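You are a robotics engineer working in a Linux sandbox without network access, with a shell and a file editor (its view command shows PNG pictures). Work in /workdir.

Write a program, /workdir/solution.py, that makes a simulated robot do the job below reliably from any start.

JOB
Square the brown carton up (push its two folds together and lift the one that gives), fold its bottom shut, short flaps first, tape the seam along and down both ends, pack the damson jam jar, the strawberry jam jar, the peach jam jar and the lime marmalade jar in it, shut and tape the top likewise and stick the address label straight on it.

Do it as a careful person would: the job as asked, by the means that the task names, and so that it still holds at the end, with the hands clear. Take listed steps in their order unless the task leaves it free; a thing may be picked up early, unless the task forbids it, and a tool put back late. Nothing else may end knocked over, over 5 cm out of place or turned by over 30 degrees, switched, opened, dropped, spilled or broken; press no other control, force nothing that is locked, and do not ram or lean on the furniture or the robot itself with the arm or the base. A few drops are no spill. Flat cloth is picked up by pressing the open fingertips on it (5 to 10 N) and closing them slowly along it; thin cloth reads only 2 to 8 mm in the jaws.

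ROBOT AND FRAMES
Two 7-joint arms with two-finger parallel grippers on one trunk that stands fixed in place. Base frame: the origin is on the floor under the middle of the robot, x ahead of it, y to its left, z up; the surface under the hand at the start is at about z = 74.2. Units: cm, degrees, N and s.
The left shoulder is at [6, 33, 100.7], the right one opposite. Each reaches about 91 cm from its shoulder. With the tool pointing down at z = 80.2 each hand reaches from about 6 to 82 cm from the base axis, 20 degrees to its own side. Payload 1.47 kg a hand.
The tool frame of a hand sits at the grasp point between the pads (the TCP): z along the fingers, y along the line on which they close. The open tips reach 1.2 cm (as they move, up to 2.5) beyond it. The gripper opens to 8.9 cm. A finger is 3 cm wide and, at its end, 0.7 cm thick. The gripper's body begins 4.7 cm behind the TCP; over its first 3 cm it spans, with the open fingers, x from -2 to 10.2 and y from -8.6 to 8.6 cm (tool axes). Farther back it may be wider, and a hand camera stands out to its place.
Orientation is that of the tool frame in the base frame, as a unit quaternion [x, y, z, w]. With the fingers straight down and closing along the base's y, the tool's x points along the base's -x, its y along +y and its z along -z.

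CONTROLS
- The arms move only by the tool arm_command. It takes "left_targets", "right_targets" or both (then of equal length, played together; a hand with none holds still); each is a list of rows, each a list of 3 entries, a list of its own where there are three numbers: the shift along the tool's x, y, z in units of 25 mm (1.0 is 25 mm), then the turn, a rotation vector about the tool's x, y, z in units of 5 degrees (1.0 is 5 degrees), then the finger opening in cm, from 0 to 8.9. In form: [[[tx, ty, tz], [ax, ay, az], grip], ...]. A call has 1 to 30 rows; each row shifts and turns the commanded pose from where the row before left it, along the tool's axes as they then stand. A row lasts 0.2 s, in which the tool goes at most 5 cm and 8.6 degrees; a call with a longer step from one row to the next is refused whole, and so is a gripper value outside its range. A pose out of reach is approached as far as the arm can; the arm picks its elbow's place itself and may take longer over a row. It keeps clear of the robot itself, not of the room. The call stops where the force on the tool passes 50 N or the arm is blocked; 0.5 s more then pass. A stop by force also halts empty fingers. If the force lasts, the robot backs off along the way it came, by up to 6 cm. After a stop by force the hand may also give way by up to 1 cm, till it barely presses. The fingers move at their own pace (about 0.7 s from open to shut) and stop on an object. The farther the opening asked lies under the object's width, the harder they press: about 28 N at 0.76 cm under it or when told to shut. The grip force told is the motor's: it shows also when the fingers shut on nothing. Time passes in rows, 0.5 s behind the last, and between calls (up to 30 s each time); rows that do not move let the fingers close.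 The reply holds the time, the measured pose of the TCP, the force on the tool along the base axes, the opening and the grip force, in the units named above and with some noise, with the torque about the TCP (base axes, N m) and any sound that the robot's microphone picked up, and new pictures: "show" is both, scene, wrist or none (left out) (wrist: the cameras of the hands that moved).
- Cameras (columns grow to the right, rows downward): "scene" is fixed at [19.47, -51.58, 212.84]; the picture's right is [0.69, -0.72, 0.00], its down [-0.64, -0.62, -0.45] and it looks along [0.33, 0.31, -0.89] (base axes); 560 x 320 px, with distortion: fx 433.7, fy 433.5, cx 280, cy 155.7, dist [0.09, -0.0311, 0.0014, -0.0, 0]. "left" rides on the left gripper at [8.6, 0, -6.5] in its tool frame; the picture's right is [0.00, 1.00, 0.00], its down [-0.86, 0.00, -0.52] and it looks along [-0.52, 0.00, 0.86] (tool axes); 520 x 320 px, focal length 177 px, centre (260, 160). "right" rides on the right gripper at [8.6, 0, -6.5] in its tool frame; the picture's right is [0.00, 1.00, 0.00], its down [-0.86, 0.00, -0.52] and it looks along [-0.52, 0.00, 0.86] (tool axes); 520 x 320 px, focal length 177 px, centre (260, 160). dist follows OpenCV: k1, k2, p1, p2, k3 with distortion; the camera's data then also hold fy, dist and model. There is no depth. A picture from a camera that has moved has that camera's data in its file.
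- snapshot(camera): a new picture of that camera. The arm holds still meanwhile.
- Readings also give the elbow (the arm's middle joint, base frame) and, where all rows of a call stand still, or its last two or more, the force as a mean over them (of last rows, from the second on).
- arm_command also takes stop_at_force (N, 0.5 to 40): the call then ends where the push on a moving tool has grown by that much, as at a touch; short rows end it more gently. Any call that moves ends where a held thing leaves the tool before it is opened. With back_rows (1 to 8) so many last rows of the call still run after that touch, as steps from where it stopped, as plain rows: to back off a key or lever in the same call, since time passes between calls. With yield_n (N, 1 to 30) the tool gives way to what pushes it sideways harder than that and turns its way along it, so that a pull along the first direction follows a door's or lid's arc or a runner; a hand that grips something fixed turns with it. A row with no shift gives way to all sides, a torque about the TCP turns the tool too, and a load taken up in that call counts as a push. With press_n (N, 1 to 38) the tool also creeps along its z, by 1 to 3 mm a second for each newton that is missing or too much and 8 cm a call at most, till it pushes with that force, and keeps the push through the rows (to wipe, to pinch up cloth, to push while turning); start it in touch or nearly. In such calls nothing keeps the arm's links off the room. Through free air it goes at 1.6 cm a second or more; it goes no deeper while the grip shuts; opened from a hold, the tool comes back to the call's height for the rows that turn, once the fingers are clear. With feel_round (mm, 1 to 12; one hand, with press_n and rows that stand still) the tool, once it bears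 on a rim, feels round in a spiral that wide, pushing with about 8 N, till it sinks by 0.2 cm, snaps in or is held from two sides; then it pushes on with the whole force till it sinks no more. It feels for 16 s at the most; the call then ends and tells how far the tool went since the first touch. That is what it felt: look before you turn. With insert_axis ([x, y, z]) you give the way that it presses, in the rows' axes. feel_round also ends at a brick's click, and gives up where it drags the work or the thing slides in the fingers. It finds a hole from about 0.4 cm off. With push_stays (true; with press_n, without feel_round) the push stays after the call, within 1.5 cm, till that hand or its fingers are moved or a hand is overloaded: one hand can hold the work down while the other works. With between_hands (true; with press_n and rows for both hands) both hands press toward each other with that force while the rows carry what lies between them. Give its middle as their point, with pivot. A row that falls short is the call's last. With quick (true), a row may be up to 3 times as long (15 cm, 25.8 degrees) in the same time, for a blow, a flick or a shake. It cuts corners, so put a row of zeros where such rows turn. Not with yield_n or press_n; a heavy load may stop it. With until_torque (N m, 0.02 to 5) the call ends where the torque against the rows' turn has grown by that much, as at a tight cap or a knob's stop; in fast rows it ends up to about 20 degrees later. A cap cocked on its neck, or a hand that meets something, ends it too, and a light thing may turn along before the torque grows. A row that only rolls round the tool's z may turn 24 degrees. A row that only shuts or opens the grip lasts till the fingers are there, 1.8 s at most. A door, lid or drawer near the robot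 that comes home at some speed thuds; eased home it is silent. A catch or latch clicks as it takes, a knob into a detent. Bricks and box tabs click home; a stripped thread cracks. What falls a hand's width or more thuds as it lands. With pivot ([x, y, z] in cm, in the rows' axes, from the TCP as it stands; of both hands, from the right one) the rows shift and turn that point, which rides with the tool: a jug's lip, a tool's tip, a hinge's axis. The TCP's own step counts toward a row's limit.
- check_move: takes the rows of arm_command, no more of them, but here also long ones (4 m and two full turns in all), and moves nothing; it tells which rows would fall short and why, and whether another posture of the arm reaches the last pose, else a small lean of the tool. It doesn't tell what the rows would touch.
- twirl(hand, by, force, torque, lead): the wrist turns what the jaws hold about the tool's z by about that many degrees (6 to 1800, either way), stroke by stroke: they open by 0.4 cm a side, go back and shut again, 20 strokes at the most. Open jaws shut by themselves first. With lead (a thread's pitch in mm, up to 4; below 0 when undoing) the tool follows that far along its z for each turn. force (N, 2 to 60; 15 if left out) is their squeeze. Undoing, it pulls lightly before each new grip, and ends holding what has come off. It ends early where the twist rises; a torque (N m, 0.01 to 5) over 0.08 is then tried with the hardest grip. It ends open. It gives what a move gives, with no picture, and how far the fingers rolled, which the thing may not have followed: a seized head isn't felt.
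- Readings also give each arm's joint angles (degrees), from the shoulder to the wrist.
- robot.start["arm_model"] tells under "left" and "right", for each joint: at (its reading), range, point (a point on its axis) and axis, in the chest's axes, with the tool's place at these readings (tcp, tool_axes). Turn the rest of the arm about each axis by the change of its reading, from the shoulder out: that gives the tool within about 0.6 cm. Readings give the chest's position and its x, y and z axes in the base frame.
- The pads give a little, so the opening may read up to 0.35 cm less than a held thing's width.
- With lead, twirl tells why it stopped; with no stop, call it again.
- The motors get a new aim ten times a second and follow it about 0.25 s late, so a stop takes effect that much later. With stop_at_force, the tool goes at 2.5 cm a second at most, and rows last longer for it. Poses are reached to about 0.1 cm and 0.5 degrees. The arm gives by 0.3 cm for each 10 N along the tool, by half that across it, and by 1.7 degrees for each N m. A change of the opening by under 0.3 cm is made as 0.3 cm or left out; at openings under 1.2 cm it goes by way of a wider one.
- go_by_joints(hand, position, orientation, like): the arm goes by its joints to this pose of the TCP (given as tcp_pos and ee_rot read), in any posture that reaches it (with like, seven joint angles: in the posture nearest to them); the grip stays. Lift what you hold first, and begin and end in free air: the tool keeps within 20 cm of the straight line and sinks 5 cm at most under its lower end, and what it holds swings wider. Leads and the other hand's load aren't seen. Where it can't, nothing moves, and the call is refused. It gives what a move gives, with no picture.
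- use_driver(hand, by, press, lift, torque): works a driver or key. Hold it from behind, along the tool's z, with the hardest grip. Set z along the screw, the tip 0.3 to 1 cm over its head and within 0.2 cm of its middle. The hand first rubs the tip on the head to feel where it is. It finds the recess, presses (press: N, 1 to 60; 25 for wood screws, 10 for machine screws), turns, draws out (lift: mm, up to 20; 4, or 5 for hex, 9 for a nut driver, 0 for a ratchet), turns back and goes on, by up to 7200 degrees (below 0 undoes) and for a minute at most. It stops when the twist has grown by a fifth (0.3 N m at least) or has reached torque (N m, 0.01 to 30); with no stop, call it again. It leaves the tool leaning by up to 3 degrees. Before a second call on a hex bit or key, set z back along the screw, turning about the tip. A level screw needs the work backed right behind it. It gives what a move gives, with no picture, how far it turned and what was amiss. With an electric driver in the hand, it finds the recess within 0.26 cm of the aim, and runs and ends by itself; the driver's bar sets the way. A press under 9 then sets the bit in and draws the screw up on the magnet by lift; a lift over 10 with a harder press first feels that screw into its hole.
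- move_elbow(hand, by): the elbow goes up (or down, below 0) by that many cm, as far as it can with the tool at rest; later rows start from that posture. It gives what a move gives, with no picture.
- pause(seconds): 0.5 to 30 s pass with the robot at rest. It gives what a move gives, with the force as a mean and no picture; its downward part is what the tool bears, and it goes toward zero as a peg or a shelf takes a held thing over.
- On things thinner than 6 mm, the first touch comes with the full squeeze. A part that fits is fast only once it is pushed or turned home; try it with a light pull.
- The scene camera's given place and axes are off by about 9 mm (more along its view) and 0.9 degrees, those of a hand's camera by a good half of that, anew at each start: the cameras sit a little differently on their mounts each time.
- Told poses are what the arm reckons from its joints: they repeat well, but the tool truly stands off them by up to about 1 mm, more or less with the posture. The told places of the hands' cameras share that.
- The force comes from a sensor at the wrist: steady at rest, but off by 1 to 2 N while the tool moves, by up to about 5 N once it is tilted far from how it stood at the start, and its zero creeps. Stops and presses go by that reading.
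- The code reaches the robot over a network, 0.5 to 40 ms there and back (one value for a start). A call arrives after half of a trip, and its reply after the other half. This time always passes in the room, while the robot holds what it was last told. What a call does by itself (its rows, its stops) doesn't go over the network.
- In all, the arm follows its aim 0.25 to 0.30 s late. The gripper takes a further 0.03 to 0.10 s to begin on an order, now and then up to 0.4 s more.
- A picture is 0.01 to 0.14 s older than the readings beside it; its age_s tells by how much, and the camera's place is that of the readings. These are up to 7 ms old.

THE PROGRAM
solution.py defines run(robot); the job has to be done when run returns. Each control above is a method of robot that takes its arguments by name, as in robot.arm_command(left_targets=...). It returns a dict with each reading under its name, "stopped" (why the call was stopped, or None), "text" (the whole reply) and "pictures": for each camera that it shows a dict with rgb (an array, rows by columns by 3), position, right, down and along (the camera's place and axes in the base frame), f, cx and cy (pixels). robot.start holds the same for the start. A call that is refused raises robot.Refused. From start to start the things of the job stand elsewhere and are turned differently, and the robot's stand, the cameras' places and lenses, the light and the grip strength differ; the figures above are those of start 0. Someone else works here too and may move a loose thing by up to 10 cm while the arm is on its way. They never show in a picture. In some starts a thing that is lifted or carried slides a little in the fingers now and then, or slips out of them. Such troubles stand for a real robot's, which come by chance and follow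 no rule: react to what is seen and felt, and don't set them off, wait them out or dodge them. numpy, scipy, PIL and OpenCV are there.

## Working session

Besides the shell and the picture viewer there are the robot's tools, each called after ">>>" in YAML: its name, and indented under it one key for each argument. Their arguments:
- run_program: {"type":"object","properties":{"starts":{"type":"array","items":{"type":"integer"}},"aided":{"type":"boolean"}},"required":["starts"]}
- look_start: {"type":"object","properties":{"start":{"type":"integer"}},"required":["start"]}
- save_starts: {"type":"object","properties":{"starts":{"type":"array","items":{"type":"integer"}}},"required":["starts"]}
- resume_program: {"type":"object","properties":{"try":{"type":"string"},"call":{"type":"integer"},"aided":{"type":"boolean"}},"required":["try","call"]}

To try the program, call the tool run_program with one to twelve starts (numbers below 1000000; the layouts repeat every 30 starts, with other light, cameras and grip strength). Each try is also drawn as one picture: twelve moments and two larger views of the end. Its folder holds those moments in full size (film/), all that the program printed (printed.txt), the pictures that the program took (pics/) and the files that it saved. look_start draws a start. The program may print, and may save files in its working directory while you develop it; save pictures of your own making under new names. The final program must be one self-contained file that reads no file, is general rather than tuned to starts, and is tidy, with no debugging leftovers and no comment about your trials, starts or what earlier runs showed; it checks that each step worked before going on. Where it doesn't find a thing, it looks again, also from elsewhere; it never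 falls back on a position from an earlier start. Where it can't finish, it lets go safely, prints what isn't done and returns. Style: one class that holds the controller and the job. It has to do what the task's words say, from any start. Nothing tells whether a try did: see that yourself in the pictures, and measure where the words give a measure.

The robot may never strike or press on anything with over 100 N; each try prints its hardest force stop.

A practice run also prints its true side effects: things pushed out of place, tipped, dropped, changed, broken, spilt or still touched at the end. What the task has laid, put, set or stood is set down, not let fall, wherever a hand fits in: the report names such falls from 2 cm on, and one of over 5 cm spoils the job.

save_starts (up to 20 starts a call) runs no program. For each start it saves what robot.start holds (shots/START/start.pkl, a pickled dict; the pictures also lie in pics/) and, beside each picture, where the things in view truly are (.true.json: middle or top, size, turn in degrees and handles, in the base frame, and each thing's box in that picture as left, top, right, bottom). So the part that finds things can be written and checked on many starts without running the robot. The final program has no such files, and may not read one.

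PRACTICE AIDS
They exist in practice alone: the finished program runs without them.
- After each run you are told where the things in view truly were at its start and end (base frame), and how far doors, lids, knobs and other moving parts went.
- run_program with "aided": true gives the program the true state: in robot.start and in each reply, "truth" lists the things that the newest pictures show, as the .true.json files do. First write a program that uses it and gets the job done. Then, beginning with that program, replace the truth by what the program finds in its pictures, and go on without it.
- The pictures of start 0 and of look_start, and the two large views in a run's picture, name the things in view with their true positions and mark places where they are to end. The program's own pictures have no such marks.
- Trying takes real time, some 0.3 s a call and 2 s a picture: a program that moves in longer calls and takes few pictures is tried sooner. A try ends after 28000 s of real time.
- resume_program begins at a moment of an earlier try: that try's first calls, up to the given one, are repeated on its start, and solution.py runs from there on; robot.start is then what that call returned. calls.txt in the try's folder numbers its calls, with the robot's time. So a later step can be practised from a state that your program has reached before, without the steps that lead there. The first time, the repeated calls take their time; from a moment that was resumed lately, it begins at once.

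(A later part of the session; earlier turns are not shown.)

```bash
cd /workdir; ls; ls dev; wc -l dev/p*.py
```

```text
__pycache__
dev
pics
runs
shots
solution.py
start0
v
b.sh
before_tidy
cal.py
cardbench.py
cardfit.py
colours.py
core.py
coverage.py
dbg.py
dry.py
dryjob.py
ed.py
final.py
final_072.py
final_088.py
final_094.py
final_097.py
fitik.py
flap.py
goj.py
gun.py
gunbench.py
ikfit.py
ikscan.py
j.py
jarbench.py
jumps.py
kin.py
kv.py
l.sh
last.py
levels.pkl
levels.py
lidbench.py
lidhsv.py
limits.py
m.sh
mats.pkl
mont.py
old
p0_head.py
p0_shapes.py
p1_motion.py
p2_vision.py
p3_box.py
p4_tape.py
p5_jars.py
p6_label.py
p7_run.py
r.sh
refit.py
s.sh
shots.py
sim.py
study.py
study10.py
study11.py
study12.py
study13.py
study14.py
study15.py
study16.py
study17.py
study18.py
study19.py
study2.py
study3.py
study4.py
study5.py
study6.py
study7.py
study8.py
study9.py
t.sh
tapebench.py
truth.py
verify.py
vis.py
wall.py
whitebench.py
whites.pkl
whites.py
x1.py
x2.py
x3.py
  143 dev/p0_head.py
  184 dev/p0_shapes.py
  209 dev/p1_motion.py
  313 dev/p2_vision.py
  360 dev/p3_box.py
  194 dev/p4_tape.py
  146 dev/p5_jars.py
  110 dev/p6_label.py
  127 dev/p7_run.py
 1786 total
```

```bash
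cd /workdir; cat dev/p0_head.py; cat dev/p0_shapes.py
```

```text
"""Square up a flat carton, tape its bottom, pack four jars, tape its top and stick the label on.

Units are cm, degrees and N in the robot's base frame. A pose is (TCP position, tool axes, finger opening).
The carton's frame: u runs along its length from its left end to its right end, v across it away from the
robot; s, t and h are distances along u, v and upward from the middle of its walls.
"""
import contextlib
import functools
import itertools
import re

import cv2
import numpy as np
from scipy.ndimage import binary_fill_holes
from scipy.optimize import approx_fprime, least_squares
from scipy.spatial.transform import Rotation

X, Y, Z = np.eye(3)
HANDS = ('left', 'right')
SIDE = {'left': 1, 'right': -1}

# The robot.
SHOULDER = {'left': np.array([6, 33, 100.7]), 'right': np.array([6, -33, 100.7])}
CAMERA_PLACE, CAMERA_TILT = np.array([8.6, 0, -6.5]), -31
WRIST_LENGTH = 24.7
ARM_GIVE, WRIST_GIVE = 0.05, 2.8e-4  # cm for each N, and radians for each N cm
DOWN = np.diag([1.0, -1.0, -1.0])  # fingers down, camera on the far side
REST = {'left': np.array([38.0, 36, 112]), 'right': np.array([46.0, -36, 114])}
ELBOW_UP = [0, -10, 0, 110, 0, 80, 0]
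ELBOW_FOR_TAPING = [-32, 10, 3, 100, 0, 60, -30]
WRIST_ROLLED = [-15, 3, 20, 105, 38, 25, 88]
LEFT_POSTURE = {'pinching': [-25, 25, 65, 125, 15, -10, -24], 'pressing': [45, 35, 3, 92, 45, -5, -50],
                'anchoring': [40, 40, -15, 95, 95, 42, -32], 'looking': [42, 5, 5, 148, 8, -45, -5]}
ELBOW_WIDE = {'left': [-30, 70, 75, 120, 0, -40, -65], 'right': [-75, 65, 70, 130, 0, -5, -75]}

# The table and its packing mat.
TABLE_TOP, MAT_TOP, MAT_HALF_SIZE = 74.0, 74.2, np.array([16, 22, 0])

# The carton. Heights are from the middle of its walls.
HALF_LENGTH, HALF_WIDTH, FLAP, CARD = 10.0, 7.0, 7.0, 0.38
SHORT_HINGE, LONG_HINGE, LID = 4.2, 4.58, 4.96
FLAT_HALF_LENGTH = 17.2
ROLL = -70  # how far from upright the hands are rolled when they begin a quarter turn of the carton
MIDDLE_HEIGHT = {'flat': 0.55, 'lying': 7.38, 'on flaps': 11.58, 'upright': 4.96}

# The tape gun, from the middle of its outline: along it toward the roller, and across it toward the roll.
GUN_GRIP, GUN_ROLLER, GUN_ROLL = np.array([-5.2, -1.74, 0.25]), np.array([14.1, -5.0, 0]), np.array([4.1, 0.95, 0])
GUN_HEIGHT, GUN_LEAN, GUN_SAG, ROLLER_RADIUS, EDGE_RADIUS = 76.9, 42, 46.5, 1.2, 1.55
ROLLER_AT_WALL = HALF_LENGTH + CARD + ROLLER_RADIUS
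GUN_WAY = ((14.4, 3, 12), (11.6, -6, 3), (11.6, 0, 3), (9.3, 1.2, 18), (2.5, 1.2, 18), (-8.8, 1.2, 48), (-11.6, 0, 54),
           (-11.6, -6.8, 54))  # the roller's s, its height over the lid, and the handle's tilt

# The jars, and their places in the carton.
JARS = ('damson jam jar', 'strawberry jam jar', 'peach jam jar', 'lime marmalade jar')
JAR_RADIUS, LID_RADIUS, JAR_HEIGHT, JAR_GRIP_HEIGHT = 2.5, 2.0, 6.2, 4.7
JAR_SLOTS = ((-3.9, 2.9, 22), (3.9, 2.9, 22), (-3.9, -2.9, 0), (3.9, -2.9, 0))  # s, t, and the hand's tilt

# The label: how far its stripe is from its near end, how deep it is gripped, and by what angle it droops.
LABEL_HALF_SIZE, LABEL_HEIGHT, LABEL_STRIPE, LABEL_GRIP, LABEL_DROOP = np.array([5.7, 4.6, 0]), 81.5, 4.5, 1.5, 6

GOOD_FIT = 0.88  # how well the carton's outline has to agree with a picture

# Ranges of hue, each with a least saturation, chroma and brightness.
COLOURS = {'card': [(12, 52, 0, 0.115, 0), (28, 70, 0, 0.08, 0.93)], 'mat': [(114, 190, 0.2, 0, 0.12)],
           'red': [(-15, 15, 0.45, 0.1, 0), (-20, 8, 0.2, 0, 0.8)],
           'damson jam jar': [(255, 335, 0.33, 0, 0.12), (255, 335, 0.2, 0, 0.65)],
           'strawberry jam jar': [(-15, 10, 0.36, 0, 0.12), (-15, 8, 0.2, 0, 0.75)],
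           'peach jam jar': [(11, 27, 0.25, 0, 0.4), (27, 32.5, 0.5, 0, 0.38), (22, 32.5, 0.74, 0, 0.2),
                             (32.5, 42, 0.5, 0, 0.93), (27, 48, 0.3, 0, 0.975)],
           'lime marmalade jar': [(58, 120, 0.33, 0, 0.28), (70, 130, 0.14, 0, 0.6), (75, 118, 0.45, 0, 0.12)]}


def sin(degrees):
    return np.sin(np.radians(degrees))


def cos(degrees):
    return np.cos(np.radians(degrees))


def unit(vector):
    return np.asarray(vector, float) / np.linalg.norm(vector)


def heading(degrees):
    return np.array([cos(degrees), sin(degrees), 0.0])


def bearing(vector):
    return np.degrees(np.arctan2(vector[1], vector[0]))


def turned(axis, degrees):
    return cv2.Rodrigues(unit(axis) * np.radians(degrees))[0]


def turn_vector(matrix):
    return np.degrees(cv2.Rodrigues(matrix)[0].ravel())


def tool_axes(fingers, camera):
    """Tool axes with the fingers along one direction and the camera's side toward another."""
    z = unit(fingers)
    x = unit(camera - z * (camera @ z))
    return np.column_stack([x, np.cross(z, x), z])


def leaning(toward, tilt, camera):
    """Tool axes with the fingers down and the wrist leaning toward a level direction."""
    return tool_axes(-sin(tilt) * unit(toward) - cos(tilt) * Z, camera)


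def finger_reach(opening):
    """How far the fingertips stand beyond the TCP."""
    return 1.2 + 1.3 * np.sqrt(max(0.0, 1 - (opening / 8.9) ** 2.2))


def by_tips(tips, axes, opening=0.0):
    return tips - finger_reach(opening) * axes[:, 2], axes, opening


def moved(pose, shift):
    return (pose[0] + shift, *pose[1:])


def swing_and_twist(hand, axes):
    """Tool axes as a swing of the fingers from straight down and a twist about them, within the wrist's range."""
    across = np.cross(-Z, axes[:, 2])
    size = np.linalg.norm(across)
    swing = across / size * np.arctan2(size, -axes[2, 2]) if size > 1e-9 else np.zeros(3)
    rest = DOWN @ cv2.Rodrigues(swing)[0].T @ axes
    twist = bearing(rest[:, 0])
    return swing, twist + 360 * SIDE[hand] * (twist * SIDE[hand] < -172)


def reach_left_over(hand, pose):
    """How much farther the arm could stretch at this pose."""
    arm = pose[0] - WRIST_LENGTH * pose[1][:, 2] - SHOULDER[hand]
    along = unit(arm) @ pose[1][:, 2]
    return np.sqrt(64.9 ** 2 - (7.6 * along) ** 2) + 7.6 * np.sqrt(1 - along ** 2) - np.linalg.norm(arm)



# A solid is a set of points that stands for its convex hull, and a shape is a list of solids.

def block(middle, half, axes=np.eye(3)):
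    return middle + (np.array(list(itertools.product((-1, 1), repeat=3))) * half) @ axes.T


def drum(middle, radius, half_height):
    return np.array([middle + radius * heading(angle) + height * Z
                     for angle in range(0, 360, 10) for height in (-half_height, half_height)])


def placed(shape, place, axes):
    return [place + solid @ axes.T for solid in shape]


def carton_shape(stance, skew, leans):
    """The carton about its middle, with its end walls `skew` out of square.

    `leans` tells, for its bottom and its top, how far the short flaps, the near and the far long flap lean in.
    """
    if stance == 'flat':
        return [block(-0.1 * Z, [FLAT_HALF_LENGTH, LONG_HINGE + FLAP, 0.45])]
    shape, short, long = [], (HALF_LENGTH, HALF_WIDTH, SHORT_HINGE), (HALF_WIDTH, HALF_LENGTH, LONG_HINGE)
    for out, (apart, half, hinge), which in ((X, short, 0), (-X, short, 0), (-Y, long, 1), (Y, long, 2)):
        along = np.cross(Z, out)
        shape.append(block((apart + CARD / 2) * out, [half + CARD, CARD / 2, LONG_HINGE],
                           np.column_stack([along, out, Z])))
        for end, lean in zip((-Z, Z), leans[:, which]):
            flap, face = cos(lean) * end - sin(lean) * out, sin(lean) * end + cos(lean) * out
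            shape.append(block(apart * out + hinge * end + FLAP / 2 * flap + CARD / 2 * face,
                               [half, CARD / 2, FLAP / 2], np.column_stack([along, face, flap])))
    turn = turned(X, {'upright': 0, 'lying': 90, 'on flaps': 180}[stance])
    return placed(shape, np.zeros(3), turn @ np.column_stack([X, sin(skew) * X + cos(skew) * Y, Z]))


def gun_shape():
    """The red parts of the tape gun: the core of its roll and its handle."""
    return [drum(GUN_ROLL + 2.6 * Z, 3.7, 0.05), block([-9.2, GUN_GRIP[1], GUN_GRIP[2]], [6.1, 1.05, 1.4])]


def hand_shape(opening):
    """The two fingers, their links, and then the rest of the hand."""
    return ([block([0, side * (opening / 2 + 0.8), finger_reach(opening) - 3], [1.9, 1.3, 3.5]) for side in (-1, 1)]
            + [block([0, side * (opening / 4 + 4), -4.5], [2.2, 2.6, 2.2]) for side in (-1, 1)]
            + [block([0, 0, -16], [5, 6, 11.5]), block([8, 0, -7.5], [3, 5, 2.5])])


def hand_outline(opening):
    """Points on the outside of a hand and its wrist."""
    tip, links = finger_reach(opening), 5 + 3.6 * opening / 8.9
    parts = [((-1.5, 1.5), (opening / 2 + 0.7,), (tip,)),
             ((-1.5, 1.5), (opening / 2 + 1.2,), tip - np.arange(1.5, 6, 1.5)),
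             ((-1.8, 1.8), (links,), (-4.3, -6)), ((-2.3, 2.3), (0, 2.6, 5.2), (-4.7,)), ((-6,), (2,), (-9, -12)),
             ((-3.8, 0, 3.8), (0, 4), (-9, -12, -15)), ((7, 10.2), (0, 2.3, 4.5), (-5.5, -9)),
             ((-4.8, 0, 4.8), (0, 4.5), (-18, -21, -24, -27))]
    return np.array([(x, side * y, z) for part in parts for x, y, z in itertools.product(*part) for side in (-1, 1)])


def project(view, points):
    local = (points - view['place']) @ view['axes']
    return view['centre'] + view['f'] * local[..., :2] / np.maximum(local[..., 2:], 0.5)


def rays(view, pixels):
    return np.insert((pixels - view['centre']) / view['f'], 2, 1, axis=-1) @ view['axes'].T


def on_level(view, pixels, height):
    """Where the rays through some pixels meet a level plane."""
    along = rays(view, pixels)
    return view['place'] + along * (height - view['place'][2]) / np.minimum(along[..., 2:], -1e-3)


def drawn(view, shape):
    """How much of each pixel a shape covers."""
    rows, columns = view['hsv'].shape[:2]
    canvas = np.zeros((2 * rows, 2 * columns), np.uint8)
    for solid in shape:
        if ((solid - view['place']) @ view['axes'][:, 2]).max() > 1:
            cv2.fillConvexPoly(canvas, cv2.convexHull(np.int32(32 * project(view, solid) - 8)), 255, shift=4)
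    return cv2.resize(canvas, (columns, rows), interpolation=cv2.INTER_AREA).astype(np.float32) / 255


def coloured(view, colour):
    hue, saturation, value = cv2.split(view['hsv'])
    return np.any([((hue - first) % 360 < last - first) & (saturation >= palest) & (saturation * value >= chroma)
                   & (value > least) for first, last, palest, chroma, least in COLOURS[colour]], axis=0)


def colourless(view):
    return (view['hsv'][..., 1] < 0.24) & (view['hsv'][..., 2] > 0.12)


def whitening(rgb, grey):
    """The factors for red, green and blue that make most of the pixels `grey` grey, and brighten dark pictures."""
    pixels = rgb[grey & (rgb.min(-1) > 0.1) & (rgb.max(-1) < 0.95)]
    tint = np.median(pixels.mean(1, keepdims=True) / pixels, axis=0)
    return np.float32(tint / tint.mean() * max(1, 0.8 / np.percentile(rgb.max(-1), 90)))


def balanced(rgb, white):
    """Hue, saturation and brightness as under good white light. An overexposed channel counts as the strongest."""
    whitened = rgb * white
    hsv = cv2.cvtColor(np.where(rgb > 0.97, whitened.max(-1, keepdims=True), whitened), cv2.COLOR_RGB2HSV)
    return np.dstack([hsv[..., :2], rgb.max(-1) * white.mean()])


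def grown(mask, pixels):
    return cv2.dilate(mask.astype(np.uint8), np.ones((2 * pixels + 1,) * 2, np.uint8)) > 0


def patches(mask, least):
    """The pixels of each connected patch of a mask, the largest first."""
    _, labels, stats, _ = cv2.connectedComponentsWithStats(grown(~grown(~mask, 1), 1).astype(np.uint8))
    order = [index for index in 1 + np.argsort(-stats[1:, 4]) if stats[index, 4] >= least]
    return [np.argwhere(labels == index)[:, ::-1] + 0.5 for index in order]


def corrected(view, error):
    """A view with its camera shifted along, and turned about, its own axes."""
    return {**view, 'place': view['place'] + view['axes'] @ error[:3],
            'axes': view['axes'] @ cv2.Rodrigues(np.radians(error[3:]))[0]}


def mount_errors(views):
    """How the hands' cameras must sit on their mounts for the rays to the same spots in different views to meet."""
    def gaps(one, other, pixels, other_pixels):
        base = unit(other['place'] - one['place'])
        a, b = (along / np.linalg.norm(along, axis=1, keepdims=True)
                for along in (rays(one, pixels), rays(other, other_pixels)))
        across_a, across_b = np.cross(base, a), np.cross(base, b)
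        return one['f'] * (across_a * b).sum(1) / np.sqrt((across_a ** 2 + across_b ** 2).sum(1))

    def misfit(errors):
        true = [corrected(view, errors[:6] if view['hand'] == 'left' else errors[6:]) for view in views]
        return np.concatenate([gaps(true[i], true[j], a, b) for i, j, a, b in pairs] + [0.5 * errors])

    finder, pairs = cv2.SIFT_create(contrastThreshold=0.01, enable_precise_upscale=True), []
    spots = [finder.detectAndCompute(np.uint8(255 * view['rgb'].mean(2)), np.uint8(view['clear'])) for view in views]
    for i, j in itertools.combinations(range(len(views)), 2):
        alike = [spots[i][0][best.queryIdx].pt + spots[j][0][best.trainIdx].pt
                 for best, second in cv2.BFMatcher().knnMatch(spots[i][1], spots[j][1], k=2)
                 if best.distance < 0.75 * second.distance]
        if len(alike) >= 8 and np.linalg.norm(views[i]['place'] - views[j]['place']) > 5:
            a, b = np.hsplit(np.array(alike) + 0.5, 2)
            near = abs(gaps(views[i], views[j], a, b)) < 8
            pairs.append((i, j, a[near], b[near]))
    errors = np.zeros(12)
    for scale in (2, 0.3):
        errors = least_squares(misfit, errors, loss='cauchy', f_scale=scale).x
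    return {'left': errors[:6], 'right': errors[6:]}


def fit(targets, model, guess, spread, blurs=(12, 5, 2)):
    """The values with which a model's outlines lie best on what pictures show, and how well they agree (0 to 1).

    A target is (pixels that show the thing, pixels that count); the model gives a drawing for each target.
    `spread` says how far the values may be from the guess, in cm or degrees.
    """
    def misfit(values, blur):
        parts = [cv2.resize((drawing - seen) * counts, None, fx=1.5 / blur, fy=1.5 / blur, interpolation=cv2.INTER_AREA)
                 for drawing, (seen, counts) in zip(model(values), targets)]
        parts = [cv2.GaussianBlur(part, (0, 0), 1.5).ravel() for part in parts]
        return np.r_[np.concatenate(parts) * np.sqrt(blur), (values - guess) / spread]

    best = np.array(guess, float)
    for blur in blurs:
        steps = np.eye(len(best)) * 0.2 * np.sqrt(blur)
        for _ in range(6):
            slopes = np.column_stack([(misfit(best + step, blur) - misfit(best - step, blur)) / (2 * step.max())
                                      for step in steps])
            change = np.linalg.lstsq(slopes, -misfit(best, blur), rcond=None)[0]
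            best += change
            if np.abs(change).max() < 0.02 * blur:
                break
    both = either = 0
    for drawing, (seen, counts) in zip(model(best), targets):
        inside = drawing > 0.5
        near = grown(inside, 1 + int(0.1 * np.sqrt(inside.sum()))) & counts
        both += (inside & seen & counts).sum()
        either += max(((inside | seen) & near).sum(), 0.4 * inside.sum(), 30)
    return best, both / either
```

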